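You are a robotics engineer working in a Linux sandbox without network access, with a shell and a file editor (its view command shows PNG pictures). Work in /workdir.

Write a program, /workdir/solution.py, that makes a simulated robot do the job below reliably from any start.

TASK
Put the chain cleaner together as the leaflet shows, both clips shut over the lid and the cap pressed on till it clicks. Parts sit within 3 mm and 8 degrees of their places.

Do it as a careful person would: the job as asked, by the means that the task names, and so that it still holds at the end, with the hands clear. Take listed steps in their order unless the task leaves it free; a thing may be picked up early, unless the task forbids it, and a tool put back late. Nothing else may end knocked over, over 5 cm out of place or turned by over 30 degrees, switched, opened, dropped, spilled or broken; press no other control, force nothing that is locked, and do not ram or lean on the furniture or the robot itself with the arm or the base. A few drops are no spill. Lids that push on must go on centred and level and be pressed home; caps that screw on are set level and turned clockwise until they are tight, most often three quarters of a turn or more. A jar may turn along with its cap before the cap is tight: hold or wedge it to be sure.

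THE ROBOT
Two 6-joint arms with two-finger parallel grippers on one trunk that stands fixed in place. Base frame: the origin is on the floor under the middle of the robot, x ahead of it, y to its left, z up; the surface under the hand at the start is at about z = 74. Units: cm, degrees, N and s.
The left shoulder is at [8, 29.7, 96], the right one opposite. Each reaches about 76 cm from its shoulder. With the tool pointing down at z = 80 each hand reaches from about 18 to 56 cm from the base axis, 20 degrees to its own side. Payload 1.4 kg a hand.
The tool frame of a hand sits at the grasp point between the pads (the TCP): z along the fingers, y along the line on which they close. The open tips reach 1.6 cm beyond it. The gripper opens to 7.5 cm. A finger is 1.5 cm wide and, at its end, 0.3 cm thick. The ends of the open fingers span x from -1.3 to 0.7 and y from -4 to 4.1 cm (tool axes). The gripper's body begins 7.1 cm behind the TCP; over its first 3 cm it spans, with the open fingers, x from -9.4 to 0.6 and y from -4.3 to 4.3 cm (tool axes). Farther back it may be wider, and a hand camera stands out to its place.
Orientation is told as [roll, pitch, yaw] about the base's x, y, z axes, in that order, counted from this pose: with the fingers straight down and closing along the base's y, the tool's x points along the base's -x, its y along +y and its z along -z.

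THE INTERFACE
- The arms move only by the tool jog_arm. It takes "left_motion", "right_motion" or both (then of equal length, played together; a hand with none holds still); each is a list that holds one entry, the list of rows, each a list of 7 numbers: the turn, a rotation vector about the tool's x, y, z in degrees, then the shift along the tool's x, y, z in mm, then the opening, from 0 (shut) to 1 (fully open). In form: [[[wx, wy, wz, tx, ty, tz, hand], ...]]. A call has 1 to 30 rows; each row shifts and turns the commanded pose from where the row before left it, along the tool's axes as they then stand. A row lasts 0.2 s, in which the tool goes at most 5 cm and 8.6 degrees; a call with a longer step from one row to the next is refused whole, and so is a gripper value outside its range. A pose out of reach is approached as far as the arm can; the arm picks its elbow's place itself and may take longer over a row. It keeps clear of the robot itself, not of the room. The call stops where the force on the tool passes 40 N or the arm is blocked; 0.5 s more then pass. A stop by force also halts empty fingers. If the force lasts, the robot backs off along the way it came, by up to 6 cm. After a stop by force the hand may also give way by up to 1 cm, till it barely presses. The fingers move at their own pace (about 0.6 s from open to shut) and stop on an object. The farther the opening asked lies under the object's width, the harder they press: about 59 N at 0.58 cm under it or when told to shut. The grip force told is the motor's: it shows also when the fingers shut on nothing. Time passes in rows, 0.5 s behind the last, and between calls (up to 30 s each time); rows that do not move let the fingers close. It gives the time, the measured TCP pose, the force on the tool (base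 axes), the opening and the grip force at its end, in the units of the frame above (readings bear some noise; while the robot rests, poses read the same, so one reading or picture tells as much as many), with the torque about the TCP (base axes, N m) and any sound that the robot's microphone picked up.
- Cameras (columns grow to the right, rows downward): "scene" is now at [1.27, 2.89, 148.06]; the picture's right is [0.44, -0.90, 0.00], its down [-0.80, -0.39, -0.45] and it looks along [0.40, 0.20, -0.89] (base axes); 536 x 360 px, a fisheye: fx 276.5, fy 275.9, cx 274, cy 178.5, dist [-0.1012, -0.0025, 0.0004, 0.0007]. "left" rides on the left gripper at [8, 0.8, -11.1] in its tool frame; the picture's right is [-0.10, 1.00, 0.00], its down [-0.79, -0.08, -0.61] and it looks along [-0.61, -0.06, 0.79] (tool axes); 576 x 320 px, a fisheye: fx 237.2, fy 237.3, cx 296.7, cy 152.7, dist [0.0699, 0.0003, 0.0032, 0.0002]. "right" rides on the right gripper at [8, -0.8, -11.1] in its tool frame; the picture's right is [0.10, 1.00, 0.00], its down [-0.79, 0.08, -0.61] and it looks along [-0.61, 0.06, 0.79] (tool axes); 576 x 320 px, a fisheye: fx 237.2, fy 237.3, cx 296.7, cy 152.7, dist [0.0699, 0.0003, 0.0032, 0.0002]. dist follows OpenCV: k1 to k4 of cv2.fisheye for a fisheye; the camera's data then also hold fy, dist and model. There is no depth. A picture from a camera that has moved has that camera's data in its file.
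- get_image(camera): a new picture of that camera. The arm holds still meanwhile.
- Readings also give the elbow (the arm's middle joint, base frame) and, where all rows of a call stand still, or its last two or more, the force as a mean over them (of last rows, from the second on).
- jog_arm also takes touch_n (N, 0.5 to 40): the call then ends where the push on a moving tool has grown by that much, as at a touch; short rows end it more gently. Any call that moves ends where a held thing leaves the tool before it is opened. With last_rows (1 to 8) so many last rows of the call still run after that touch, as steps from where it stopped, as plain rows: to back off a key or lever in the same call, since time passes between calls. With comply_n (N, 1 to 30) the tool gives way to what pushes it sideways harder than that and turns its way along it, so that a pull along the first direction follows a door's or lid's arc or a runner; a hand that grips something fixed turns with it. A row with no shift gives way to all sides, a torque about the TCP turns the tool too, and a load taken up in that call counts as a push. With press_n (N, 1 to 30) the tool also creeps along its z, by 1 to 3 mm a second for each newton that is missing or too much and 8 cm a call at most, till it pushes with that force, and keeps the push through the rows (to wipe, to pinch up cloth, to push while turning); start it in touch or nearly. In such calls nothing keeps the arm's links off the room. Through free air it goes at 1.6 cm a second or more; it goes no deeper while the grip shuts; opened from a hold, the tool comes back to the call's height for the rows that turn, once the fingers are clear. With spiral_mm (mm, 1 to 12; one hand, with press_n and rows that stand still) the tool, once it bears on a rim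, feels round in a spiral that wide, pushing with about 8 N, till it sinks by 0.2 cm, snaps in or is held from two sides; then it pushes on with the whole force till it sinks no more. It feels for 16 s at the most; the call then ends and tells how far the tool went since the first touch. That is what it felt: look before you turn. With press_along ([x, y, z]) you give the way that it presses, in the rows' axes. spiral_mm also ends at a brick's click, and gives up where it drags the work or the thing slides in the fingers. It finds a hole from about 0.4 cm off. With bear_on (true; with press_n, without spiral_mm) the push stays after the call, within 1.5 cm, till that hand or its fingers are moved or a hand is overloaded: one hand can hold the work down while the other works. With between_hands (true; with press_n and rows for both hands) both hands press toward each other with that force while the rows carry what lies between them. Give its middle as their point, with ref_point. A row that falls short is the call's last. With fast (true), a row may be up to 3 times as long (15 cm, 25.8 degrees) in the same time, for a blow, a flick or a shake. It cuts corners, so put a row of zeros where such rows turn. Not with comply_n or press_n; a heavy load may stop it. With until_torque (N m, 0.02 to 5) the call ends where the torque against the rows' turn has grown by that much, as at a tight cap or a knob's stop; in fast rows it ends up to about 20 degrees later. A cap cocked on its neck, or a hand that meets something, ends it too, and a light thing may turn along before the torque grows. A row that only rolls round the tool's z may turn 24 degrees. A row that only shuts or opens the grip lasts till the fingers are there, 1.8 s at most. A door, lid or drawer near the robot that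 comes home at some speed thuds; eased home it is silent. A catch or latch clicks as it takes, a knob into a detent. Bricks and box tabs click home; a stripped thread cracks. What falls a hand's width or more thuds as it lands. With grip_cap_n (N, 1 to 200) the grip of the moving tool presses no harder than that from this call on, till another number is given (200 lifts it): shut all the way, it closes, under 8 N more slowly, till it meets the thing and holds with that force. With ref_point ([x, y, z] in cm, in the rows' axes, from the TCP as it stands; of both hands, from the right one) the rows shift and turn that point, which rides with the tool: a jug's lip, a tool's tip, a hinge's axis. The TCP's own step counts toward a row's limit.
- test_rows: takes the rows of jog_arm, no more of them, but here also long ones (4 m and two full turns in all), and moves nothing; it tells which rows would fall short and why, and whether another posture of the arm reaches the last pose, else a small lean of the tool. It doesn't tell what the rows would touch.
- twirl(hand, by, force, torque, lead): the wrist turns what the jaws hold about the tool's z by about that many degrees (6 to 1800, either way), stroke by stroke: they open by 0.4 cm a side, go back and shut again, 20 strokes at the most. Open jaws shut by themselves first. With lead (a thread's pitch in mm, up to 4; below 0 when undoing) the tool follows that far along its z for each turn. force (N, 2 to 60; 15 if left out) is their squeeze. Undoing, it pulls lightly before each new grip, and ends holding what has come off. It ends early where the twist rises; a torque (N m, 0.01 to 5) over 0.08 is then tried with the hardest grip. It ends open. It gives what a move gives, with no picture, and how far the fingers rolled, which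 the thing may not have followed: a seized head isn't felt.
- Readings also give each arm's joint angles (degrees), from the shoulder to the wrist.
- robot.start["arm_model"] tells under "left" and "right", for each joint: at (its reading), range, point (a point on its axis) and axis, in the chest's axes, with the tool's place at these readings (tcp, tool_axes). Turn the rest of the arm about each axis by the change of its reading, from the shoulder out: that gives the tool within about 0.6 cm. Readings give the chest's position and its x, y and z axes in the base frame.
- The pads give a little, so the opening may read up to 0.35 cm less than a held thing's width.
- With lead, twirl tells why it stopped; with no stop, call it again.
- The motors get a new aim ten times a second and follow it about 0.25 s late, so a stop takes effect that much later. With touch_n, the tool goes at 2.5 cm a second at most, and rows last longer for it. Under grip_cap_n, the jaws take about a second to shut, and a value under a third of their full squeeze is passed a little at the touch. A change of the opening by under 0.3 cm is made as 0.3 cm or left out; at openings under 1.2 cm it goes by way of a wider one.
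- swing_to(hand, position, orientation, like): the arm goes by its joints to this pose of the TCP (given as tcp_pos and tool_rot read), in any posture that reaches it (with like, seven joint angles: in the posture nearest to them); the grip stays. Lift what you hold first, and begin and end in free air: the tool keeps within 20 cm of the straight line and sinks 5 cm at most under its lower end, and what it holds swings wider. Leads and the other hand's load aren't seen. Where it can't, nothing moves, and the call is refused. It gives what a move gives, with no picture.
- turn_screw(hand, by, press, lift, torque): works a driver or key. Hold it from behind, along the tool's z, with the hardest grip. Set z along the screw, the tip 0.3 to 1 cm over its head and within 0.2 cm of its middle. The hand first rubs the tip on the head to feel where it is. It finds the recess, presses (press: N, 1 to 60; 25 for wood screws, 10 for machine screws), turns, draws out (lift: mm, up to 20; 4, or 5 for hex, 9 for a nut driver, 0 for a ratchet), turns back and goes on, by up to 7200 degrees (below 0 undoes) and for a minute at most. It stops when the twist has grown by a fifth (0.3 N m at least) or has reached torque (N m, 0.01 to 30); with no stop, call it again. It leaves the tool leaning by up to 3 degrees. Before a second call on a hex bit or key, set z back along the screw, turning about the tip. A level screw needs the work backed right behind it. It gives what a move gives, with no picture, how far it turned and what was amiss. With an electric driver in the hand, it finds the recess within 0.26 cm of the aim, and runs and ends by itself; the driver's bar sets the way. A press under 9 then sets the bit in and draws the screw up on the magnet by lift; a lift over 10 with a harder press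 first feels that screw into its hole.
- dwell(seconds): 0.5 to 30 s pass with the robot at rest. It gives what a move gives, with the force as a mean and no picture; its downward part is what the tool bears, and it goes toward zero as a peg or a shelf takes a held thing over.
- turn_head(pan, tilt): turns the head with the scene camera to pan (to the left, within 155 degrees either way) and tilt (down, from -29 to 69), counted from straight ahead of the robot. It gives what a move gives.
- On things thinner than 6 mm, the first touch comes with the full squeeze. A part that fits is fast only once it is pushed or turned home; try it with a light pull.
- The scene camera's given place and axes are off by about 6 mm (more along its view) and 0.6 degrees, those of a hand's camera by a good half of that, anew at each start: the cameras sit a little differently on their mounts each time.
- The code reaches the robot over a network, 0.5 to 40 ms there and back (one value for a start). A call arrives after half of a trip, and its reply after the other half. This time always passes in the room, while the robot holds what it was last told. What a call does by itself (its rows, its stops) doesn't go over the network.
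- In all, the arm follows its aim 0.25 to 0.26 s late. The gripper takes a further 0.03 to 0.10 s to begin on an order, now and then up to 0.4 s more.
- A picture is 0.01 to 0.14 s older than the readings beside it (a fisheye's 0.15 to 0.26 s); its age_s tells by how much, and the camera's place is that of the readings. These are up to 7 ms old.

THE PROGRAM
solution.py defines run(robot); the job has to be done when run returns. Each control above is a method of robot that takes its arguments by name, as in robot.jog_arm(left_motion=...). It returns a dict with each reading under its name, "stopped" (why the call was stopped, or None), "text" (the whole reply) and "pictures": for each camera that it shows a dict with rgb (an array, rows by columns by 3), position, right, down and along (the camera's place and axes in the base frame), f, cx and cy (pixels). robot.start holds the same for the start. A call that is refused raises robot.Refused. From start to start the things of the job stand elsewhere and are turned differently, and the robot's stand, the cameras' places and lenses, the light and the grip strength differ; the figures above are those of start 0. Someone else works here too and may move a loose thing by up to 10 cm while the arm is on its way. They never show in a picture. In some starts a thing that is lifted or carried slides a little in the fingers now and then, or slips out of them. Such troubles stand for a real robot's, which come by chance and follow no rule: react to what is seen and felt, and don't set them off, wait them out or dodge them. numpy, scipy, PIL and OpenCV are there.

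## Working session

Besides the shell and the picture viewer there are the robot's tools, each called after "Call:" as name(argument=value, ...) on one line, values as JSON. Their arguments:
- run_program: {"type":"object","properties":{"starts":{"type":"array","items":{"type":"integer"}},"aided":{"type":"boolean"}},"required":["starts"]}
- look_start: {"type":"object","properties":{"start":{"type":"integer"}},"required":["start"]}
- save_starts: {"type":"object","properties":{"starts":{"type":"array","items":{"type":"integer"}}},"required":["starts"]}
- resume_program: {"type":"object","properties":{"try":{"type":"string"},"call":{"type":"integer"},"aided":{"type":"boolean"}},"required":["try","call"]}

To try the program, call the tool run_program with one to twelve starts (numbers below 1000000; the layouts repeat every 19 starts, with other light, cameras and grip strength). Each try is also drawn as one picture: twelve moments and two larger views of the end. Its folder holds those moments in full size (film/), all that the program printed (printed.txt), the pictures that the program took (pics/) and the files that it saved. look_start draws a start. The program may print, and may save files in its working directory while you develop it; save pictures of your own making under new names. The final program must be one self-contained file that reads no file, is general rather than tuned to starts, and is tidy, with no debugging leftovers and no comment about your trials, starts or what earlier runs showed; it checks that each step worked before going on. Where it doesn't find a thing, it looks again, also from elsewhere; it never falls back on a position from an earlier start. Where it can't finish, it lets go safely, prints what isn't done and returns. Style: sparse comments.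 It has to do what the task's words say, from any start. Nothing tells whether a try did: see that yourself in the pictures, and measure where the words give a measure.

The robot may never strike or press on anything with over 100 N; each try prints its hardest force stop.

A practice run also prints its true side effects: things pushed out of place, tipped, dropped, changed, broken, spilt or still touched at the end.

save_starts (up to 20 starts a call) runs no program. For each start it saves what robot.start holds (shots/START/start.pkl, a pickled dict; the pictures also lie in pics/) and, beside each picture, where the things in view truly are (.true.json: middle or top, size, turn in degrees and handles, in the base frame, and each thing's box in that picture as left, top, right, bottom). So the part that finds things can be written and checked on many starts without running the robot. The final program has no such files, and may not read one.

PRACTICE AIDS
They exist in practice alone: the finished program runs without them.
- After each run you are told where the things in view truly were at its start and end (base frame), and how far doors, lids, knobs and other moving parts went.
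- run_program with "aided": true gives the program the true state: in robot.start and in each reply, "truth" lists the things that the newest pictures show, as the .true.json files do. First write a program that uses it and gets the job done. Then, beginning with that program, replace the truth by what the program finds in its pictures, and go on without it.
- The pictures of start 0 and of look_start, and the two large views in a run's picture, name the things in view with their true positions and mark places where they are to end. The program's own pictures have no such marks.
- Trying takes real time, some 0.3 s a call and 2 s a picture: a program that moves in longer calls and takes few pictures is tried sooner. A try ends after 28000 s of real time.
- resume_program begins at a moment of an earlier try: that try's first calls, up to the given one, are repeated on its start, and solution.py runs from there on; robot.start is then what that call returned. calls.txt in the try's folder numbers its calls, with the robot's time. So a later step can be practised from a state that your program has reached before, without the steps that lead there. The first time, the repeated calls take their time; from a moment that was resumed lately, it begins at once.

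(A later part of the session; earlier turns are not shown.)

```bash
cd /workdir && cat src/m_job.py src/z_run.py
```

```text
# ---------------------------------------------------------------- the job

class Seat:
    """A part's place, how far above it the part meets a rim, and the play that it has there."""

    def __init__(self, place, entry, play, turns, base="tub", tip=(0, 0, 0), span=(0, 0), floor=0.0, dip=0.45,
                 above=((0.2, 0, 0.5),), sight=(0, 1, 0), limits=(0.27, 6)):
        self.place, self.entry, self.play, self.base = shift(*place), entry, np.array(play), base
        self.tolerance = spread(*0.75 * self.play, 0.12, *turns)
        self.tip = shift(*tip)  # the point that goes in first
        self.ends = np.array([(*span, 0)]) * [[1], [-1]]  # from there to both ends that must sink in
        self.floor = floor  # the fingertips stay above this
        self.dip, self.above, self.sight, self.limits = dip, above, sight, limits

    def chance(self, errors, soft):
        x, y, yaw = np.abs(np.moveaxis(errors, -1, 0))
        return sigmoid((self.play[0] - x) / soft) * sigmoid((self.play[1] - y - yaw * self.ends[0, 0]) / soft)


def wheel_seat(x):
    return Seat((x, 0, 4.1), 0.97, (0.12, 0.05), (1.2, 8, 1.5), span=(0, 1.5), floor=4.9, limits=(0.3, 10))


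SEATS = {
    "magnet": Seat((*CUP, 0.35), 1.05, (0.055, 0.055), (2, 2, 10), limits=(0.33, 12)),
    "sponge": Seat((6.11, 0, 0.35), 3.25, (0.11, 0.12), (1.2, 1.2, 1.5), floor=5.05, above=((-0.25, 0, 1.8), (-0.25, 0, 0.5))),
    "brush 1": wheel_seat(NOTCHES[0]),
    "paddle": wheel_seat(NOTCHES[1]),
    "brush 2": wheel_seat(NOTCHES[2]),
    "handle": Seat((SLOT - 0.07, -6.75, 0.2), 2.42, (0.06, 0.07), (1.5, 1.5, 2), tip=(0, 4.3, 0), dip=0.3,
                   above=((0, -0.6, 1.5), (0, -0.6, 0.6), (0.2, -0.05, 0.5)), sight=(-0.75, 0.65, 0), limits=(0.3, 6)),
    "lid": Seat((0, 0, 4.25), 0.55, (0.07, 0.06), (0.8, 0.5, 0.35), span=(7.5, 0), dip=0.35, limits=(0.25, 1.3)),
    "cap": Seat((0, 0, 3.05), 0.62, (0.055, 0.055), (1.5, 1.5, 15), base="lid", dip=0.35, limits=(0.35, 8)),
}
HEAD_VIEWS = ((35, 55), (-18, 55), (10, 55))
GAP = 0.25
SLIM = 1.5


class Job(Hands):
    def __init__(self, robot):
        super().__init__(robot)
        self.site, self.done = None, []

    def unknown(self):
        return [name for name, thing in self.things.items() if thing.T is None]

    def scan(self, views=HEAD_VIEWS):
        """Maps the table with the head camera. Gives, for each missing thing, places where it may be."""
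        hints = []
        for hand in HANDS:
            self.park(hand)
        for pan, tilt in views:
            self.rig.turn_head(pan, tilt)
            picture = self.rig.look("scene")
            self.finder.map(picture)
            for name in self.unknown():
                hints += [(score, name, T[:3, 3]) for score, T in self.finder.search(picture, name, 6) if score > 0.3]
        return [hint[1:] for hint in sorted(hints, key=lambda h: (h[1] != "tub", -h[0]))]

    def inspect(self, point):
        """Looks at a place from near by, and takes in whatever missing thing shows there."""
        views = [(*self.planner.view(hand, point, lambda d: 1.5 * (1 + d[2]) + 4 * bool(self.held(hand))), hand) for hand in HANDS]
        _, q, hand = min(views, key=lambda v: v[0])
        if q is None:
            return
        self.travel(hand, q, None if self.held(hand) else OPEN)
        self.see(hand, *[name for name, thing in self.things.items() if thing.T is not None and thing.parent is None])
        for name in self.unknown():
            self.finder.identify(self.picture, name)
        self.finder.map(self.picture)

    def search(self, *wanted):
        """Looks till the wanted things are known: where they were, where the head camera hints, then everywhere."""
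        def visit(places):
            looked = []
            for name, point in places:
                if set(wanted) & set(self.unknown()) and name in self.unknown() and all(np.linalg.norm(point - p) > 5 for p in looked):
                    looked.append(point)
                    self.inspect(np.r_[point[:2], TABLE + 1.5])

        visit([(name, self.things[name].last) for name in wanted if self.things[name].last is not None])
        for thorough in (False, True):
            missing = [name for name in wanted if name in self.unknown()]
            if missing:
                visit([hint for hint in self.scan() if hint[0] in missing])
            if missing and thorough:
                spots = self.finder.blind_spots()
                visit([(name, point) for point in spots for name in missing])

    def prepare(self):
        for hand in HANDS:
            self.rig.follow(hand, self.rig.joint_path(hand, [PARK]), OPEN)
            self.see(hand)
        for name, point in self.scan():
            if name in self.unknown() and name == "tub":
                self.inspect(point)
        self.search(*KINDS)

    def need(self, name):
        """Finds a thing, and whatever else has gone from its place, so that nothing is set on it."""
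        lost = [n for n in self.unknown() if n == name or self.things[n].last is not None]
        self.search(*lost)
        for n in lost:
            self.things[n].last = None
        if name in self.unknown():
            raise Failed(f"the {name} was not found")

    def move(self, name):
        _, pick, goal = self.planner.transfer(name, self.goals(name), name != "tub")
        if pick is None:
            raise Failed(f"the {name} is out of reach")
        say("  move", name, pick.hand, round(pick.cost, 1), goal[:2, 3], round(yaw_of(goal)))  #D
        self.take(name, pick)
        self.put_down(pick.hand, name, goal)

    def misplaced(self, coming=None):
        """Chooses the site for the work, where the left hand works well and the right one can watch.
        Gives the things to be moved for it."""
        self.need("tub")
        tub, site = self.world.pose("tub"), self.planner.work_pose()
        patience = np.inf if "handle" in self.done else 6 if self.done else 3
        placed = self.things["tub"].parent is None and self.planner.work_cost(tub) < self.planner.work_cost(site) + patience
        self.site = tub if placed else site
        return [name for name in self.planner.in_the_way(self.site) if not (placed and name == coming)] + ["tub"] * (not placed)

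    def goals(self, name):
        if name == "tub":
            return [(0, self.site)] + [(5 + abs(a) / 60, self.site @ turn(z=a)) for a in (45, -45, 75, -75, 105, -105)]
        return self.planner.spots(name, self.site)[:150]

    def set_up_tub(self, coming):
        for _ in range(8):
            names = self.misplaced(coming)
            if not names:
                return
            self.move(names[0])
        raise Failed("the tub could not be set up")

    def fetch(self, name):
        for hop in range(4):
            self.need(name)
            picks = self.planner.picks(name, "left", True)
            if picks and picks[0].cost < 2.5 + 2 * hop:
                return self.take(name, picks[0])
            self.move(name)
        raise Failed(f"the {name} could not be taken")

    def watch(self, point, poses, sight=(0, 1, 0)):
        """Sets the right hand's camera to see a point from the front while the left hand is at these poses."""
        front, width = self.world.pose("tub")[:3, :3] @ sight, self.rig.arms["left"].width
        joints = [q for q in (self.rig.solve("left", T) for T in poses) if q is not None] + [self.rig.joints("left")]
        palm = [(None, MODELS["palm"][0], poses[0], None)]
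        own = unit(point - apply(poses[0], np.array(LENS)))
        cost, q = self.planner.view("right", point, lambda d: 4 * (d @ own) ** 2 + (1 - d @ front), SLIM,
                                    [self.planner.balls("left", q, width + 1) for q in joints], palm, aside=38)
        if q is None:
            raise Failed("the right hand finds no place to watch from")
        self.travel("right", q, SLIM)

    def check_work(self, name, hands=HANDS):
        """Updates the part and the tub, and makes sure that both are there."""
        work, there = [name, "tub"] + ["lid"] * (name == "cap"), []
        for hand in hands:
            there.append(self.check_grip(hand, *work) if self.held(hand) == name else self.see(hand, *work))
        if all(not seen["tub"] and not seen.get("lid") for seen in there):
            if not self.finder.identify(self.picture, "tub"):
                self.lose("tub")
            raise Moved("the tub is not where it was")
        return [seen[name] for seen in there]

    def mouth(self, name):
        seat = SEATS[name]
        return self.world.pose(seat.base) @ shift(z=seat.entry) @ seat.place @ seat.tip

    def offset(self, name):
        """The part's error from its mouth in x, y and yaw, and the height of its higher end."""
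        T = inv(self.mouth(name)) @ self.world.pose(name) @ SEATS[name].tip
        return np.r_[T[:2, 3], np.radians(yaw_of(T))], apply(T, SEATS[name].ends)[:, 2].max()

    def engage(self, name):
        """Sets the part down on its opening by the shoulder alone, hop after hop, till it sinks in.
        Each miss tells where the opening is not."""
        rig, thing, seat = self.rig, self.things[name], SEATS[name]
        guesses = self.planner.random.standard_t(4, (3000, 3)) * (0.05, 0.05, 0.001 * seat.ends[0, 0])
        belief, rim = np.ones(len(guesses)), 0.0

        def swung(height):
            return rig.joints("left") + np.eye(6)[1] * (height - self.offset(name)[1]) / down[2]

        for hop in range(12):
            down = rig.arms["left"].kin.jacobian(rig.joints("left"), self.mouth(name)[:3, 3])[:3, 1]
            aim = guesses[(seat.chance(guesses[:500, None] - guesses, 0.02) @ belief).argmax()] * (hop > 0)
            for _ in range(1 if hop else 2):
                if hop % 2 == 0:
                    self.check_work(name)
                goal = shift(*down * GAP / down[2]) @ self.mouth(name) @ pose(rot((0, 0, aim[2])), (*aim[:2], rim))
                n = self.steer("left", thing.T @ seat.tip, goal, seat.tolerance, arc=True)
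            inside = rig.tool_at("left", swung(rim - 0.12))
            deeper = shift(*-0.08 * unit(down[:2]), -seat.dip) @ inside
            rig.follow("left", [swung(rim - 0.12)] * 3 + rig.straight("left", [inside, deeper], 0.15), free=False)
            landed, height = self.offset(name)
            say("    HOP", name, hop, n, 10 * aim * (1, 1, 5.7), 10 * landed * (1, 1, 5.7), round(10 * height, 1))  #D
            self.unsettle("tub", 0.3)
            if height < rim - 0.17:
                self.unsettle("tub")
                self.unsettle(name, 0.5)
                self.check_work(name)
                say("    IN?", round(10 * self.offset(name)[1], 1))  #D
                if self.offset(name)[1] < rim - 0.17:
                    return
            belief *= 1 - 0.8 * seat.chance(landed - guesses, 0.012)
            rim += 0.5 * np.clip(self.offset(name)[1] - rim, -0.05, 0.15)
            rig.follow("left", [swung(rim + GAP + 0.1)])
        raise Failed(f"the {name} does not go in")

    def lower(self, name):
        """Leads an engaged part down to its seat."""
        world, seat, before = self.world, SEATS[name], np.inf
        for push in range(7):
            height = self.offset(name)[1]
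            tips = (inv(world.pose(seat.base)) @ world.pose("left") @ shift(z=1.6))[2, 3] - seat.floor
            left = min(height + seat.entry, tips)
            say("    DOWN", push, round(height + seat.entry, 2), round(tips, 2), self.rig.reply["left_ft_force"])  #D
            if left < 0.14 or left < 0.32 and before - left < 0.04:
                return
            step = min(left + 0.1 + 0.12 * push, max(1.0, left / 2), tips)
            goal = self.mouth(name) @ shift(z=height - step) @ inv(self.things[name].T @ seat.tip)
            self.rig.line("left", [goal], step=0.3, free=False)
            self.unsettle("tub")
            self.unsettle(name, 0.3)
            self.check_work(name)
            before = left
        raise Failed(f"the {name} jams")

    def insert(self, name):
        """Brings the held part into its place and lets it go."""
        thing, seat = self.things[name], SEATS[name]

        def tool(x, y, z):
            return self.mouth(name) @ shift(x, y, z) @ inv(thing.T @ seat.tip)

        checkpoint(self, "insert")  #D
        self.travel("left", shift(z=2.5) @ tool(*seat.above[0]))
        self.unsettle(name, 0.3)
        self.unsettle("tub", 0.3)
        self.check_grip("left", name, "tub")
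        self.watch(self.mouth(name)[:3, 3], [tool(0, 0, z) for z in (0, -seat.entry, 3)], seat.sight)
        self.check_work(name)
        self.rig.line("left", [tool(*point) for point in seat.above])
        self.engage(name)
        self.lower(name)
        self.let_go("left", name, 0.45)
        self.world.put(name, seat.base, seat.place, np.zeros(6))
        self.lift("left", 4)

    def sits(self, name):
        """Looks at a part that was let go, and tells whether it is in its place."""
        seat = SEATS[name]
        self.unsettle("tub", 0.5)
        self.unsettle(name)
        if True not in self.check_work(name):
            self.lose(name)
            raise Failed(f"the {name} is not in its place")
        T, axis = inv(seat.place) @ self.things[name].T, 1 if self.things[name].kind in (*REST, "handle") else 2
        distance, angle = np.linalg.norm((T @ seat.tip - seat.tip)[:3, 3]), np.degrees(np.arccos(min(1, T[axis, axis])))
        say("    SEATED", name, 10 * (T @ seat.tip - seat.tip)[:3, 3], round(angle, 1))  #D
        return distance < seat.limits[0] and angle < seat.limits[1]

    def press(self, name, point, yaw, forces):
        """Presses on a fitted part with the shut fingers, harder and harder till it clicks."""
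        rig, world, tips = self.rig, self.world, shift(z=1.6)

        def goal(up):
            return shift(*apply(world.pose(name), np.array(point)) + (0, 0, up)) @ turn(z=yaw_of(world.pose("tub")) + yaw) @ pose(DOWN)

        self.travel("left", goal(3) @ inv(tips), 0)
        rig.line("left", [goal(0.7) @ inv(tips)])
        self.check_work(name)
        self.steer("left", tips, goal(0.4), spread(0.12, 0.12, 0.2, 2, 2, 5), arc=True)
        rig.line("left", [goal(-0.1) @ inv(tips)], free=False)
        for force in forces:
            rig.bear_down("left", force, tips[:3, 3])
            say("    PRESS", force, rig.reply["left_ft_force"], 10 * (inv(goal(0)) @ world.pose("left") @ tips)[:3, 3], rig.heard)  #D
            if self.clicked():
                break
        rig.bear_down("left", 0, tips[:3, 3])
        self.lift("left", 3)

    def clicked(self):
        return "snap" in self.rig.heard or "click" in self.rig.heard

    def fit(self, name):
        if self.held("left") != name:
            self.set_up_tub(name)
            self.fetch(name)
        self.rig.heard = ""
        self.insert(name)
        placed = self.sits(name)
        if name == "handle" and not placed:
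            self.press(name, (0, 2.3, 2.1), 270, (6,))
            placed = self.sits(name)
        if name == "cap" and placed:
            self.press(name, (0, 0, 1.26), 0, (8, 14, 20, 26, 31))
            placed = self.clicked() and self.sits(name)
        if not placed:
            raise Failed(f"the {name} does not sit right")

    def shut_clip(self, side):
        """Swings a clip up with one finger of the leaning hand, then squeezes it home."""
        rig, world, finger = self.rig, self.world, shift(0, side * OPEN / 2, 1.1)
        width = 3.3 + (3.3 if world.clips[-side] < 5 else 2.48)

        def lip(angle, lean, out=0.0, back=0.0):
            point = apply(clip_pose(side, angle), np.array([0, 0.6, 2.26]))
            return world.pose("tub") @ shift(1.3, *point[1:]) @ turn(x=-side * lean) @ pose(DOWN) @ shift(0, side * out, -back)

        self.need("tub")
        self.park("right")
        self.travel("left", lip(80, 48, 0.7, 4) @ inv(finger), OPEN)
        for back in (1.5, 0):
            self.check_work("lid", ["left"])
            rig.line("left", [lip(80, 48, 0.5, back) @ inv(finger)])
        self.check_work("lid", ["left"])
        self.steer("left", finger, lip(80, 48, 0.3), spread(0.25, 0.2, 0.2, 3, 3, 3), tries=4)
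        stroke = [lip(angle, lean) @ inv(finger) for angle, lean in ((65, 45), (50, 38), (35, 28), (22, 15), (12, 0))]
        rig.line("left", stroke, step=0.4, free=False)
        world.set_clips({side: 14})
        self.unsettle("tub", 0.5)
        self.see("left", "tub", "lid")
        rig.line("left", [world.pose("tub") @ grasp((1.1, side * (3.3 - width / 2), 5.45), 0.5, 0, 0)], free=False)
        rig.heard = ""
        for force in (15, 25, 36, 48):
            rig.grip("left", 0, force)
            reached = rig.arms["left"].width
            say("    CLIP", side, force, reached, rig.reply["left_grasp_force"], rig.heard)  #D
            if self.clicked() or reached < width:
                break
        rig.grip("left", OPEN)
        self.lift("left", 4)
        self.unsettle("tub")
        if not self.clicked() and abs(reached - width + 0.1) > 0.15:
            raise Failed("a clip does not shut")
        world.set_clips({side: 0})
        self.check_work("lid", ["left"])

    def recover(self, keep=None):
        """Frees the hands and puts down what they hold, except for a part to be kept for another try."""
        self.separate()
        for hand in HANDS:
            name = self.held(hand)
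            if name and self.rig.arms[hand].width < 0.6:
                self.lose(name)
            if self.world.pose(hand)[2, 3] < TABLE + 11:
                if not self.held(hand) and self.rig.arms[hand].opening == 0:
                    self.rig.grip(hand, self.rig.arms[hand].width + 1)
                self.lift(hand, 4)
        for hand in HANDS:
            name = self.held(hand)
            if name and (self.misplaced() or (hand, name) != ("left", keep)):
                goal = self.planner.set_down(name, self.goals(name))
                if goal is None:
                    raise Failed(f"there is no place for the {name}")
                self.put_down(hand, name, goal)

    def attempt(self, step, *arguments, tries=7):
        keep = None
        for n in range(tries):
            try:
                if n:
                    self.recover(keep)
                say("STEP", step.__name__, arguments, n)  #D
                checkpoint(self)  #D
                return step(*arguments)
            except Failed as reason:
                say("  FAILED", reason)  #D
                checkpoint(self, "failed")  #D
                keep = arguments[0] if isinstance(reason, Moved) and step == self.fit else None
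                if n == tries - 1:
                    raise

    def withdraw(self):
        self.recover(None)
        for hand in HANDS:
            self.park(hand)

    def assemble(self):
        """Does the steps in the leaflet's order. Gives those that are not done, and why."""
        steps = {name: (self.fit, name) for name in SEATS if name != "cap"}
        steps.update({"back clip": (self.shut_clip, 1), "front clip": (self.shut_clip, -1), "cap": (self.fit, "cap")})
        try:
            self.attempt(self.prepare, tries=3)
            for name, step in steps.items():
                self.attempt(*step)
                self.done.append(name)
        except Failed as reason:
            return [name for name in steps if name not in self.done], reason
        return [], None


def run(robot):
    job = Job(robot)
    left_over, reason = job.assemble()
    try:
        job.attempt(job.withdraw, tries=3)
    except Failed as problem:
        print(f"The hands could not be cleared: {problem}.")
    if left_over:
        print(f"Not done: {', '.join(left_over)} ({reason}).")
```

```bash
cd /workdir && cat dev.py exp.py ed.py lg.sh; cat off.py; cat show.py; ls
```

```text
import pickle as _pk, time as _time, traceback as _tb
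LOG = []
_f = None
def say(*a):
    global _f
    if _f is None: _f = open('log.txt', 'w')
    np.set_printoptions(precision=1, suppress=True, linewidth=200)
    print(*a, file=_f); _f.flush()
def _snap(w):
    return dict(x=w.x.copy(), P=w.P.astype(np.float32), arms={h: (a.q.copy(), a.aim.copy(), a.width) for h, a in w.arms.items()},
                things={n: (t.parent, None if t.T is None else t.T.copy()) for n, t in w.things.items()}, clips=dict(w.clips), wood=dict(w.wood), mounts=dict(w.mounts))
class Spy:
    def __init__(s, r): s.r = r; s.start = r.start; s.Refused = r.Refused; s.n = 0; s.truth = r.start.get('truth'); s.rig = None
    def __getattr__(s, k):
        def call(**kw):
            rep = getattr(s.r, k)(**kw); s.n += 1
            if k == 'get_image':
                s.truth = rep.get('truth'); s.last = len(LOG)
                LOG.append(('pic', kw['camera'], rep['pictures'][kw['camera']], _snap(s.rig.world), s.truth, s.n))
            elif k != 'test_rows':
                extra = [l for l in rep['text'].split('\n') if not l.startswith(('left_', 'right_', 'time', 'chest', 'head')) and 'joints allow' not in l]
                if rep['stopped'] or any(extra): say('   [%d] %s' % (s.n, k), rep['stopped'], ' | '.join(extra)[:300])
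                LOG.append(('go', k, {a: b for a, b in rep.items() if a not in ('pictures', 'truth', 'text')}, {h: a.aim.copy() for h, a in s.rig.arms.items()}, s.n))
            return rep
        return call
_TR = {'cleaner tub': 'tub', 'round magnet': 'magnet', 'sponge': 'sponge', 'brush': 'brush', 'paddle': 'paddle', 'cleaner lid': 'lid', 'black handle': 'handle', 'filler': 'cap'}
VERBOSE = False
def true_things(lay):
    out = {}; b = 0
    for t in lay or []:
        for k, v in _TR.items():
            if k in t['name']:
                if v == 'brush': b += 1; v = f'brush {b}'
                out[v] = (np.array(t['centre']), t['yaw'], t.get('tilt', 0))
    return out
_MID = {'tub': (0, -1.1, 2.4), 'magnet': (0, 0, 1.1), 'sponge': (0, 0, 2.7), 'handle': (0, 0, 1.15), 'lid': (0, 0, 1.85), 'cap': (0, 0, .65)}
def report(job, hand, share):
    w = job.world; spy = job.rig.robot; tr = true_things(spy.truth); s = f'      [{spy.n}] {hand[0]}'; E = {}
    LOG[spy.last] = LOG[spy.last][:6] + (_snap(w),)
    for n, v in share.items():
        if n in HANDS or v is None: continue
        s += f' {n} {v:.2f}'; kind = KINDS[n]; T = w.pose(n); c = apply(T, np.array(_MID.get(kind, (0, 0, 0.))))
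        cand = [t for k, t in tr.items() if KINDS[k] == kind]
        if cand:
            t = min(cand, key=lambda t: np.linalg.norm(t[0] - c)); p = PERIOD.get(kind, 180); E[n] = (c - t[0], wrap(yaw_of(T) - t[1], p) if p else 0, t)
    keys = list(E)
    if len(keys) == 2 and keys[1] == 'tub' and w.things[keys[0]].parent:
        R = w.pose('tub')[:3, :3].T; t, u = E[keys[0]][2], E['tub'][2]
        s += f' rel.err {10 * R @ (E[keys[0]][0] - E["tub"][0])} {E[keys[0]][1] - E["tub"][1]:.1f}'
        place = SEATS[keys[0]].place if keys[0] != 'cap' else SEATS['lid'].place @ SEATS['cap'].place
        s += f' true {10 * (turn(z=-u[1])[:3, :3] @ (t[0] - u[0]) + _MID["tub"] - apply(place, np.array(_MID.get(KINDS[keys[0]], (0, 0, 0.)))))} y{wrap(t[1] - u[1], 180):.0f} t{t[2]}'
    elif keys: s += f' err {10 * E[keys[0]][0]} {E[keys[0]][1]:.1f}'
    say(s)
def save(): _pk.dump(LOG, open('log.pkl', 'wb'))
def begin(robot):
    spy = Spy(robot); job = Job(spy); spy.rig = job.rig
    return job
CHECK = {}
def _plain(o, skip): return {k: v for k, v in vars(o).items() if k not in skip}
def checkpoint(job, label=''):
    spy = job.rig.robot
    if not hasattr(spy, 'n'): return
    CHECK[spy.n] = _pk.dumps(dict(world=_plain(job.world, ('arms', 'things', 'slot', 'found')), things={n: _plain(t, ('solids',)) for n, t in job.things.items()},
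        arms={h: _plain(a, ()) | {'kin': vars(a.kin)} for h, a in job.rig.arms.items()}, finder=_plain(job.finder, ('world',)),
        job=_plain(job, ('rig', 'world', 'things', 'finder', 'planner', 'picture')), still=job.rig.still))
    say(f'  <checkpoint {spy.n} {label}>'); _pk.dump(CHECK, open('check.pkl', 'wb'))
def revive(robot, run, n):
    c = _pk.loads(_pk.load(open(f'/workdir/runs/{run}/check.pkl', 'rb'))[n])
    if 'arm_model' not in robot.start:
        class R: pass
        first = _pk.load(open('/workdir/shots/0/start.pkl', 'rb')); real = robot; robot = R(); robot.start = first; robot.Refused = getattr(real, 'Refused', None)
    else: real = robot
    spy = Spy(robot); job = Job(spy); spy.rig = job.rig; spy.r = real; spy.n = n
    vars(job.world).update(c['world']); job.world.set_clips({}); vars(job.finder).update(c['finder']); vars(job).update(c['job']); job.rig.still = c['still']
    for k, v in c['things'].items():
        t = job.things[k]; vars(t).update(v)
        if t.parent in HANDS and t.width is None: t.width = c['arms'][t.parent]['width'] + .1

    for h, v in c['arms'].items():
        a = job.rig.arms[h]; vars(a.kin).update(v.pop('kin')); vars(a).update(v)
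    return job
def run(robot):
    job=begin(robot); t0=_time.process_time(); w0=_time.time()
    try:
        left_over, reason = job.assemble()
        job.attempt(job.withdraw, tries=3)
        say('ALL DONE' if not left_over else f'NOT DONE {left_over} {reason}')
    except Exception: say(_tb.format_exc())
    say('cpu',round(_time.process_time()-t0),'wall',round(_time.time()-w0),'calls',job.rig.robot.n)
    save()
def sub(p,*pairs):
    p='/workdir/src/'+p if '/' not in p else p; s=open(p).read()
    for a,b in zip(pairs[::2],pairs[1::2]):
        assert s.count(a)==1,(p,a,s.count(a)); s=s.replace(a,b)
    open(p,'w').write(s)
#!/bin/bash
# lg.sh run_start : compact log
grep -v '^      \[[0-9]*\] [lr]\|identify\|view \|<checkpoint\|DOWN\|IN?\|MOVED\|took\|^  File\|^    [a-z~].*(.*)$\|^ *~\|^ *^' /workdir/runs/$1/log.txt | cut -c1-${2:-110} | awk '{printf "%s | ", $0; if ($0 ~ /SEATED|FAILED|CLIP|STEP prep/) print ""}' | sed 's/  */ /g'; echo
import time,pickle,sys,importlib
from core import *
import core
np.set_printoptions(precision=2,suppress=True,linewidth=190)
class A: pass
def mkworld(n):
    s=pickle.load(open(f'shots/{n%19}/start.pkl','rb')); arms={}
    for h in HANDS:
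        a=A(); a.kin=Kinematics(s,h); a.q=a.kin.read(s,h); a.aim=a.q.copy(); a.width=7.5; arms[h]=a
    return World(arms)
def replay(run,n,w):
    for e in pickle.load(open(f'runs/{run}_start{n}/log.pkl','rb')):
        if e[0]=='go':
            a=w.arms[e[1]]; q=a.kin.read(e[3],e[1]); u=a.kin.inverse(e[2])
            if u is None or np.abs(u-q).max()>4: u=q
            w.arm_moved(e[1],np.abs(q-a.q),np.abs(u-a.aim)); a.q,a.aim=q,u; a.width=e[3][e[1]+'_gripper_width']
        elif e[0]=='pic': yield w.picture(e[1],e[2]),e[4]
TR={'cleaner tub':'tub','round magnet':'magnet','sponge':'sponge','brush':'brush','paddle':'paddle','cleaner lid':'lid','black handle':'handle','filler':'cap'}
def truth(lay):
    out={};b=0
    for t in lay:
        for k,v in TR.items():
            if k in t['name']:
                if v=='brush': b+=1; v=f'brush {b}'
                T=shift(*t['centre'][:2],74+REST.get(KINDS[v],0))@turn(z=t['yaw'])
                out[v]=T@shift(y=1.1) if v=='tub' else T
    return out
LAY=pickle.load(open('lay.pkl','rb'))
def draw(w,pic,names,sc=4,pad=8,gam=0.7,rot180=True):
    cam=w.camera(pic)[0]; B=w.bodies(); im=cv2.resize((255*(pic.rgb[...,::-1]/255.).clip(0,1)**gam).astype(np.uint8),None,fx=sc,fy=sc,interpolation=cv2.INTER_CUBIC); U=[]
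    for k,b in enumerate(B):
        if b[0] in names and b[1].colour:
            p,o,ol=w.visible(pic,cam,B,k); uv=pic.project(apply(inv(cam)@b[2],p)); U.append(uv)
            for u,l in zip((uv+.5)*sc-.5,ol): cv2.circle(im,(int(round(u[0])),int(round(u[1]))),1 if sc>3 else 0,(0,255,0) if l else (0,200,255),-1)
    U=np.concatenate(U) if U else []
    if len(U) and pad is not None:
        a=(np.maximum(U.min(0)-pad,0).astype(int)*sc).astype(int); b=((U.max(0)+pad).astype(int)*sc).astype(int); im=im[a[1]:b[1],a[0]:b[0]]
    elif pad is not None: return im[:0]
    return cv2.rotate(im,cv2.ROTATE_180) if rot180 and pic.camera!='scene' else im
from geo import sheet

def restore(w,snap,full=False):
    for h,(q,aim,wd) in snap['arms'].items():
        a=w.arms[h]; w.arm_moved(h,np.abs(q-a.q),np.abs(aim-getattr(a,'aim',aim))); a.q,a.aim,a.width=q,aim,wd
    if full:
        w.x,w.P=snap['x'].copy(),snap['P'].astype(float); w.wood=dict(snap['wood']); w.mounts=dict(snap['mounts']); w.set_clips(snap['clips'])
        for n,(p,T) in snap['things'].items(): w.things[n].parent,w.things[n].T=p,T
def load(run,n): return pickle.load(open(f'runs/{run}_start{n}/log.pkl','rb'))
def pics(run,n,w,full=False):
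    for e in load(run,n):
        if e[0]=='pic':
            restore(w,e[3],full); yield w.picture(e[1],e[2]),e[4],e[5]
def survey(n):
    return [e for e in pickle.load(open(f"runs/{'006' if n<10 else '007'}_start{n}/log.pkl",'rb')) if e[0]=='pic']
core.say=lambda *a:None
class FakeRobot:
    def __init__(s,n): s.start=pickle.load(open(f'shots/{n%19}/start.pkl','rb'))
from off import *
# show.py run start names scale calls...
run,n,names,sc=sys.argv[1],int(sys.argv[2]),sys.argv[3].split(','),float(sys.argv[4]); want=list(map(int,sys.argv[5:])); w=mkworld(n); ims=[]
names=[x.replace('_',' ') for x in names]; raw='raw' in names
for e in load(run,n):
    if e[0]=='pic' and e[5] in want:
        restore(w,e[6] if len(e)>6 else e[3],True); pic=w.picture(e[1],e[2]); cam=w.camera(pic)[0]; B=w.bodies()
        im=cv2.resize((255*(e[2]['rgb'][...,::-1]/255.)**0.7).astype(np.uint8),None,fx=sc,fy=sc,interpolation=cv2.INTER_CUBIC)
        for k,b in enumerate(B):
            if b[0] in names and b[1].colour and not raw:
                p,o,ol=w.visible(pic,cam,B,k)
                for u,l in zip((pic.project(apply(inv(cam)@b[2],p))+.5)*sc-.5,ol): cv2.circle(im,(int(round(u[0])),int(round(u[1]))),1 if sc>3 else 0,(0,255,0) if l else (0,200,255),-1)
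        pad=int(([x[1:] for x in names if x[0]=='+']+[22])[0])
        if w.known(names[0]):
            U=pic.project(apply(inv(cam)@w.pose(names[0]),w.things[names[0]].cloud() if names[0] in w.things else box(-1,1,-2,2,0,1.6)))
            a=(np.maximum(U.min(0)-pad,0)*sc).astype(int); b=((U.max(0)+pad)*sc).astype(int); im=im[a[1]:b[1],a[0]:b[0]]
        if im.size==0: continue
        if e[1]!='scene': im=cv2.rotate(im,cv2.ROTATE_180)
        im=np.ascontiguousarray(im); cv2.putText(im,str(e[5]),(2,12),0,.45,(0,0,255),1); ims.append(im)
H=max(i.shape[0] for i in ims); rows=[[]]
for i in ims:
    if sum(j.shape[1] for j in rows[-1])+i.shape[1]>1400 and rows[-1]: rows.append([])
    rows[-1].append(i)
rows=[np.hstack([np.pad(i,((0,max(j.shape[0] for j in r)-i.shape[0]+2),(0,2),(0,0))) for i in r]) for r in rows]; W=max(r.shape[1] for r in rows)
cv2.imwrite('tmp/s.png',np.vstack([np.pad(r,((0,0),(0,W-r.shape[1]),(0,0))) for r in rows]))
__pycache__
build.sh
core.py
crop.py
dev.py
ed.py
exp.py
exp_r.py
exp_self.py
exp_sp.py
exp_sw.py
geo.py
lay.pkl
lg.sh
lib0.py
lib1.py
mont.py
off.py
pics
plotlay.py
raw.py
relerr.py
res.sh
runs
shots
show.py
shp.py
solution.py
src
src_027
start0
t1.py
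t10.py
t11.py
t12.py
t13.py
t14.py
t15.py
t16.py
t17.py
t18.py
t19.py
t2.py
t20.py
t21.py
t22.py
t23.py
t24.py
t25.py
t26.py
t27.py
t28.py
t3.py
t30.py
t4.py
t5.py
t6.py
t7.py
t8.py
t9.py
tmp
tubm.py
```

```bash
cd /workdir && for s in 1 2 4 5 6 7 8 9 10 11 12 13; do echo "== $s"; grep -v "stops so far" runs/028_start$s/log.txt | grep "HOP handle\|SEATED handle\|FAILED the handle" | cut -c1-90 | awk '{printf "%s |", $0} END {print ""}' | sed 's/  */ /g; s/HOP handle//g' | cut -c1-1500; done; cat exp_sw.py; cat relerr.py
```

```text
== 1

== 2

== 4
  0 0 [-0. -0. -0.] [-1. 0.2 -0.4] -1.1 |  1 2 [ 0.1 -0. 0. ] [ 0.1 -0.8 -0.6] -0.2 |  2 1 [ 0.2 0.2 -0. ] [ 0.4 -0.3 -0.7] 0.3 |  3 1 [ 0. 0.4 -0. ] [-0.9 0.7 -0.6] -1.0 |  4 0 [0.2 0.4 0. ] [-0.9 0.6 -0.6] -1.0 |  5 0 [0.2 0.4 0. ] [-0.6 0.4 -0.6] -1.0 |  6 1 [ 0.4 0.5 -0. ] [-0.4 0.8 -1.2] -4.6 | SEATED handle [0.1 0.5 0.6] 1.0 |
== 5
  0 0 [0. 0. 0.] [ 0.4 -0.2 0.4] 0.4 |  1 1 [-0.2 0.1 -0. ] [-0.4 0.2 0.9] 0.3 |  2 1 [-0. -0. -0.] [-0.4 0.7 0.6] -5.5 | SEATED handle [-0. 0.5 0.5] 1.3 |
== 6
 FAILED the handle has moved |  0 0 [-0. 0. -0.] [ 0.6 0.3 -0.1] 0.4 |  1 1 [-0.3 -0. 0. ] [-0.2 0.8 0.6] 0.1 |  2 0 [-0.1 -0.3 -0. ] [-1.3 0.5 0.5] -1.2 |  3 1 [-0.1 -0.3 -0. ] [-0.9 1.1 0.5] -1.4 |  4 1 [-0.1 -0.3 -0. ] [-0. -0.8 0.6] 0.0 |  5 1 [-0.1 -0.1 -0. ] [-0.8 0.7 0.5] -0.9 |  6 2 [-0. -0.2 0. ] [-0.3 0.9 1.1] -1.0 |  7 4 [-0. -0.2 -0. ] [1.3 0.2 0.6] 0.0 |  8 1 [-0.1 -0.3 -0. ] [-0.7 -0.1 1. ] -1.5 |  9 0 [ 0.2 -0.3 0. ] [-0.4 0.2 1.1] -1.5 |  10 3 [ 0.4 -0.3 -0. ] [ 0.7 -0.3 1.3] -0.1 |  11 1 [-0. -0.7 0. ] [0. 0.1 1.9] -0.2 | FAILED the handle does not go in |
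== 7
  0 0 [-0. -0. 0.] [-0.6 1.4 -1.5] -1.0 |  1 5 [ 0. -0. -0.] [-0.7 1.5 -1.5] -1.0 |  2 1 [ 0. -0. -0.] [-0.5 0.5 -1.8] -1.1 |  3 2 [ 0.2 -0.1 0. ] [ 1.2 -0.5 -1.9] 0.2 |  4 3 [ 0. -0.2 0. ] [-0.1 0.1 -0.9] -0.1 |  5 1 [ 0.2 -0.2 0. ] [ 0.2 0.3 -0.9] 0.3 |  6 1 [-0.1 -0.6 0. ] [-0.1 -0.5 -1. ] 0.3 |  7 3 [ 0.8 0.2 -0. ] [ 0.8 -0.5 -1.6] 0.1 |  8 2 [-1. -0.1 -0. ] [-1.2 0.5 -0.2] -1.1 |  9 1 [-0.6 -0.6 0. ] [-0.4 -0.5 0. ] 0.1 |  10 1 [0.7 0.7 0. ] [-0.7 1.5 -0.5] -3.9 | SEATED handle [0.5 0.3 1.3] 1.5 |
== 8
  0 0 [-0. 0. -0.] [-0.9 0.7 -1.4] -1.1 |  1 1 [ 0.1 -0. -0. ] [-0.7 0.6 -1.5] -0.9 |  2 3 [ 0.2 -0.1 -0. ] [ 0.8 0. -1.6] 0.2 |  3 1 [-0. -0.2 0. ] [-0. 0.3 -0.8] 0.2 |  4 2 [-0.1 -0.5 0. ] [-0.3 -0.1 -0.7] 0.2 |  5 1 [ 0.1 -0.7 0. ] [ 0.1 -0.1 -0.7] 0.2 |  6 1 [-0. -1. 0.] [-0.1 -0.2 -0.8] 0.3 |  7 1 [ 0. -1.1 -0. ] [-0.1 -0.4 -0.8] 0.3 |  8 1 [0.3 1. 0. ] [-0.2 1.4 -0.9] -1.1 |  9 3 [ 0. -1.1 -0. ] [ 0.1 -0.9 -0.4] 0.2 |  10 2 [-1.2 -0.3 -0. ] [-0.7 -0.5 0.7] -0.0 |  11 1 [ 0.9 0.4 -0. ] [-0.1 1.3 -0.6] -1.2 | FAILED the handle does not go in |  0 0 [-0. -0. 0.] [-0.5 1.4 -1.6] -0.9 |  1 2 [ 0. -0. -0.] [ 0.2 0. -1.3] 0.2 |  2 3 [-0.3 -0.1 -0. ] [-0.9 0.5 -0.8] -1.1 |  3 1 [-0.1 -0.2 0. ] [ 0.3 -0.3 -0.7] -0.2 |  4 1 [-0.4 -0.2 0. ] [ 0. -0.1 -0.5] -0.1 |  5 1 [-0.7 -0.4 -0. ] [-1.1 0.2 0. ] -1.5 |  6 2 [0.7 0.4 0. ] [ 0.1 0.5 -0.5] -1.2 |  7 1 [-0.3 -0.9 -0. ] [ 0.2 -0.7 0.2] -0.4 |  8 1 [ 1.1 0.3 -0. ] [ 3.5 -0.2 -0.3] 2.1 |  9 2 [ 1.1 0.3 -0. ] [1.8 0.3 0.4] 1.0 |  10 1 [-0.6 -0.6 0. ] [-0.9 0.2 1.8] 0.2 |  11 1 [ 0.9 0.2 -0. ] [0.8 0.6 0.9] 0.5 | FAILED the handle does not go in |  0 0 [-0. -0. -0.] [ 0.9 -0.2 -1.6] 0.2 |  1 1 [-0.1 0. 0. ] [-0.9 0.2 -0.8] -1.1 |  2 0 [-0. -0. -0.] [-0.9 0.4 -0.9] -1.1 |  3 1 [ 0.1 -0.1 0. ] [-0.9 0.6 -0.9] -1.2 |  4 1 [ 0.1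 -0.1 0. ] [-0.3 0.5 -1.2] -1.1 |  5 1 [ 0.1 -0.4 -0. ] [ 0.7 -0.5 -1.2] 0.2 |  6 1 [-0.1 -0.4 -0. ] [ 0.4 0.2 -1. ] 0.1 |  7 2 [-0.3 -0.8 -0. ] [-0.4 -0.9 -0.6] 0.1 |  8 2 [-0.1 -0.6 0. ] [-0.1 -0. -0.5] 0.2 |  9 2
== 9
  0 0 [ 0. -0. 0.] [-0.9 0.3 -0.1] -1.2 |  1 2 [ 0.1 -0. -0. ] [-0.4 0.2 -0.3] -1.3 |  2 6 [ 0.3 -0.1 -0. ] [-0.5 0.7 -0.4] -1.1 |  3 2 [ 0.4 -0.1 -0. ] [-0.1 0.5 -0.5] -1.4 |  4 1 [ 0.4 -0.3 -0. ] [ 0.4 -0.2 -0.3] -0.7 |  5 3 [-0.1 -0.8 -0. ] [ 0.5 -1.1 -0.1] -0.3 |  6 6 [-0.3 -0.7 -0. ] [ 0.4 -1.6 -0.1] -0.2 |  7 3 [ 0.7 0.3 -0. ] [-0.3 0.4 -0.4] -1.3 |  8 1 [ 0.8 0.2 -0. ] [ 0.9 0.8 -0.5] -5.5 | SEATED handle [ 0.3 -0. 1. ] 1.4 |
== 10
 FAILED the handle is not where it was |  0 2 [-0. -0. 0.] [-0.5 0.3 -0.2] -0.3 |  1 1 [ 0.2 -0.1 0. ] [-0.4 0.2 -0.3] -0.3 |  2 1 [ 0.3 -0.1 0. ] [-0.2 0.5 -0.1] -0.5 |  3 4 [ 0.4 -0.2 0. ] [ 1.1 -0.2 -0.4] 0.9 |  4 3 [ 0.2 -0.5 0. ] [-0.6 -0. 0.2] -0.6 |  5 1 [ 0.2 -0.4 0. ] [-0.6 -0.2 0.2] -0.5 |  6 2 [ 0.4 -0.4 -0. ] [-1. 0.5 -0.2] -4.8 | SEATED handle [0.6 0.4 1.2] 0.8 |
== 11
  0 0 [-0. -0. 0.] [-0.6 -0.2 0.1] -0.2 |  1 2 [0.3 0. 0. ] [-0.3 0.6 -0. ] -0.2 |  2 6 [ 0.4 -0.1 0. ] [ 1.2 -0.1 -0.3] 0.4 |  3 1 [ 0.2 -0.2 0. ] [0.2 0.1 0.3] 0.5 |  4 4 [ 0.1 -0.5 0. ] [ 0.2 -1. 0.3] 0.4 |  5 2 [0.3 0.3 0. ] [-0.5 1.1 0.3] -0.4 |  6 0 [ 0.3 0.1 -0. ] [-0.3 0.4 0.2] -0.8 |  7 3 [ 0.6 0.1 -0. ] [-0.7 1.1 -0. ] -5.2 | SEATED handle [ 0.2 -0.3 1.1] 1.0 |
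== 12

== 13

def run(robot):
    job=begin(robot); rig=job.rig; real=rig.robot.r
    A=np.array([30,35,98,50,95,-70.]); B=np.array([0,50,70,50,80,40.])
    def tour(h):
        for q in (PARK,A+(0,-15,0,15,0,0),B+(0,-20,0,20,0,0),PARK):
            arm=rig.arms[h]; arm.lag=LAG.copy(); rig.follow(h,rig.joint_path(h,[q]),OPEN); say(h,'res',arm.aim-arm.q)
    try:
        for h in HANDS: rig.follow(h,rig.joint_path(h,[PARK]),OPEN)
        for h in HANDS:
            for q in (PARK,A+(0,-15,0,15,0,0),A+(0,-5,0,5,0,0),B+(0,-20,0,20,0,0),PARK):
                arm=rig.arms[h]; arm.lag=LAG.copy(); rig.follow(h,rig.joint_path(h,[q]),OPEN); res=arm.aim-arm.q
                r=rig.reply; pos=list(r[h+'_tcp_pos']); ori=list(r[h+'_tool_rot']); t=r['time']; q0=arm.q.copy()
                try: rep=real.swing_to(hand=h,position=pos,orientation=ori,like=list(r[h+'_joint angles']))
                except real.Refused as e: say(h,'refused',pos,e); continue
                rig.note(rep); arm.aim=q0; say(h,'res',res,pos,'moved',arm.q-q0,round(rep['time']-t,1))
        # self-collision samples
        rng=np.random.default_rng(1); out=[]; K={h:rig.arms[h].kin for h in HANDS}; pl=job.planner
        while len(out)<260:
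            tub=shift(rng.uniform(33,40),rng.uniform(8,26),74)@turn(z=rng.uniform(-35,0))
            qL=K['left'].inverse(tub@shift(rng.uniform(-6,7),rng.uniform(-7,0),rng.uniform(2,12))@turn(z=rng.choice([0,270])+rng.normal()*10)@turn(y=-rng.uniform(-8,15))@pose(DOWN))
            qR=rng.uniform([15,10,50,-5,45,-60],[55,65,120,70,105,60])
            if qL is None or K['right'].forward(qR)[2,3]<78: continue
            ap=lambda q:pl.apart(pl.balls('left',qL,7.5),pl.balls('right',q,7.5))
            if not -3<ap(qR)<0: continue
            d=np.array([-1,0,0,0,0,0.]) if rng.random()<.7 else unit(np.array([-1,-1,0,1,0,0.]))
            k=next((k for k in range(2,40) if ap(qR+k*d)>7),None)
            if k is None: continue
            path=[qR+t*d for t in np.linspace(k,0,27)]
            L=[rig.arms['left'].aim,home(qL),qL]+[qL]*27; Rr=[rig.arms['right'].aim,rig.arms['right'].aim,rig.arms['right'].aim]+path
            try: rep=real.test_rows(left_motion=[rows_through([K['left'].forward(q) for q in L],OPEN)],right_motion=[rows_through([K['right'].forward(q) for q in Rr],OPEN)])
            except real.Refused as e: say('refused',e); out.append(None); continue
            out.append((qL,np.array(Rr[1:]),rep['text']))
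            if len(out)<4: say(rep['text'][:900])
        _pk.dump(out,open('self.pkl','wb'))
    except Exception: say(_tb.format_exc())
import sys,re,numpy as np
run=sys.argv[1]; import glob
np.set_printoptions(precision=1,suppress=True,linewidth=200)
want=sys.argv[2:] or ['magnet','sponge','brush 1','paddle','brush 2','handle','lid','cap']
R={}
for d in sorted(glob.glob(f'runs/{run}_start*'),key=lambda d:int(d.split('start')[1])):
    cur=[];hops=0;last=None
    for l in open(d+'/log.txt'):
        m=re.match(r' *\[(\d+)\] r (\w+(?: \d)?) ([\d.]+) tub ([\d.]+).*rel.err \[(.*?)\] (\S+) true \[(.*?)\]',l)
        if m: last=(int(m.group(1)),[*map(float,m.group(5).split()),float(m.group(6))])
        if 'HOP' in l:
            name=re.match(r' *HOP (\w+(?: \d(?= \d+ \d))?)',l).group(1); hops+=1
            if last: cur.append(last); last=None
        if hops and ('FAILED' in l or 'SEATED' in l):
            if cur: R.setdefault(name,[]).append(f"{d.split('start')[1]}@{cur[0][0]}:{hops}{'!' if 'FAILED' in l else ''}"+str(np.mean([c[1] for c in cur],0)).replace('  ',' ').replace('[ ','[').replace(' ]',']'))
            cur=[];hops=0
for k in want: print(k,' '.join(R.get(k,[])),'\n')
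```

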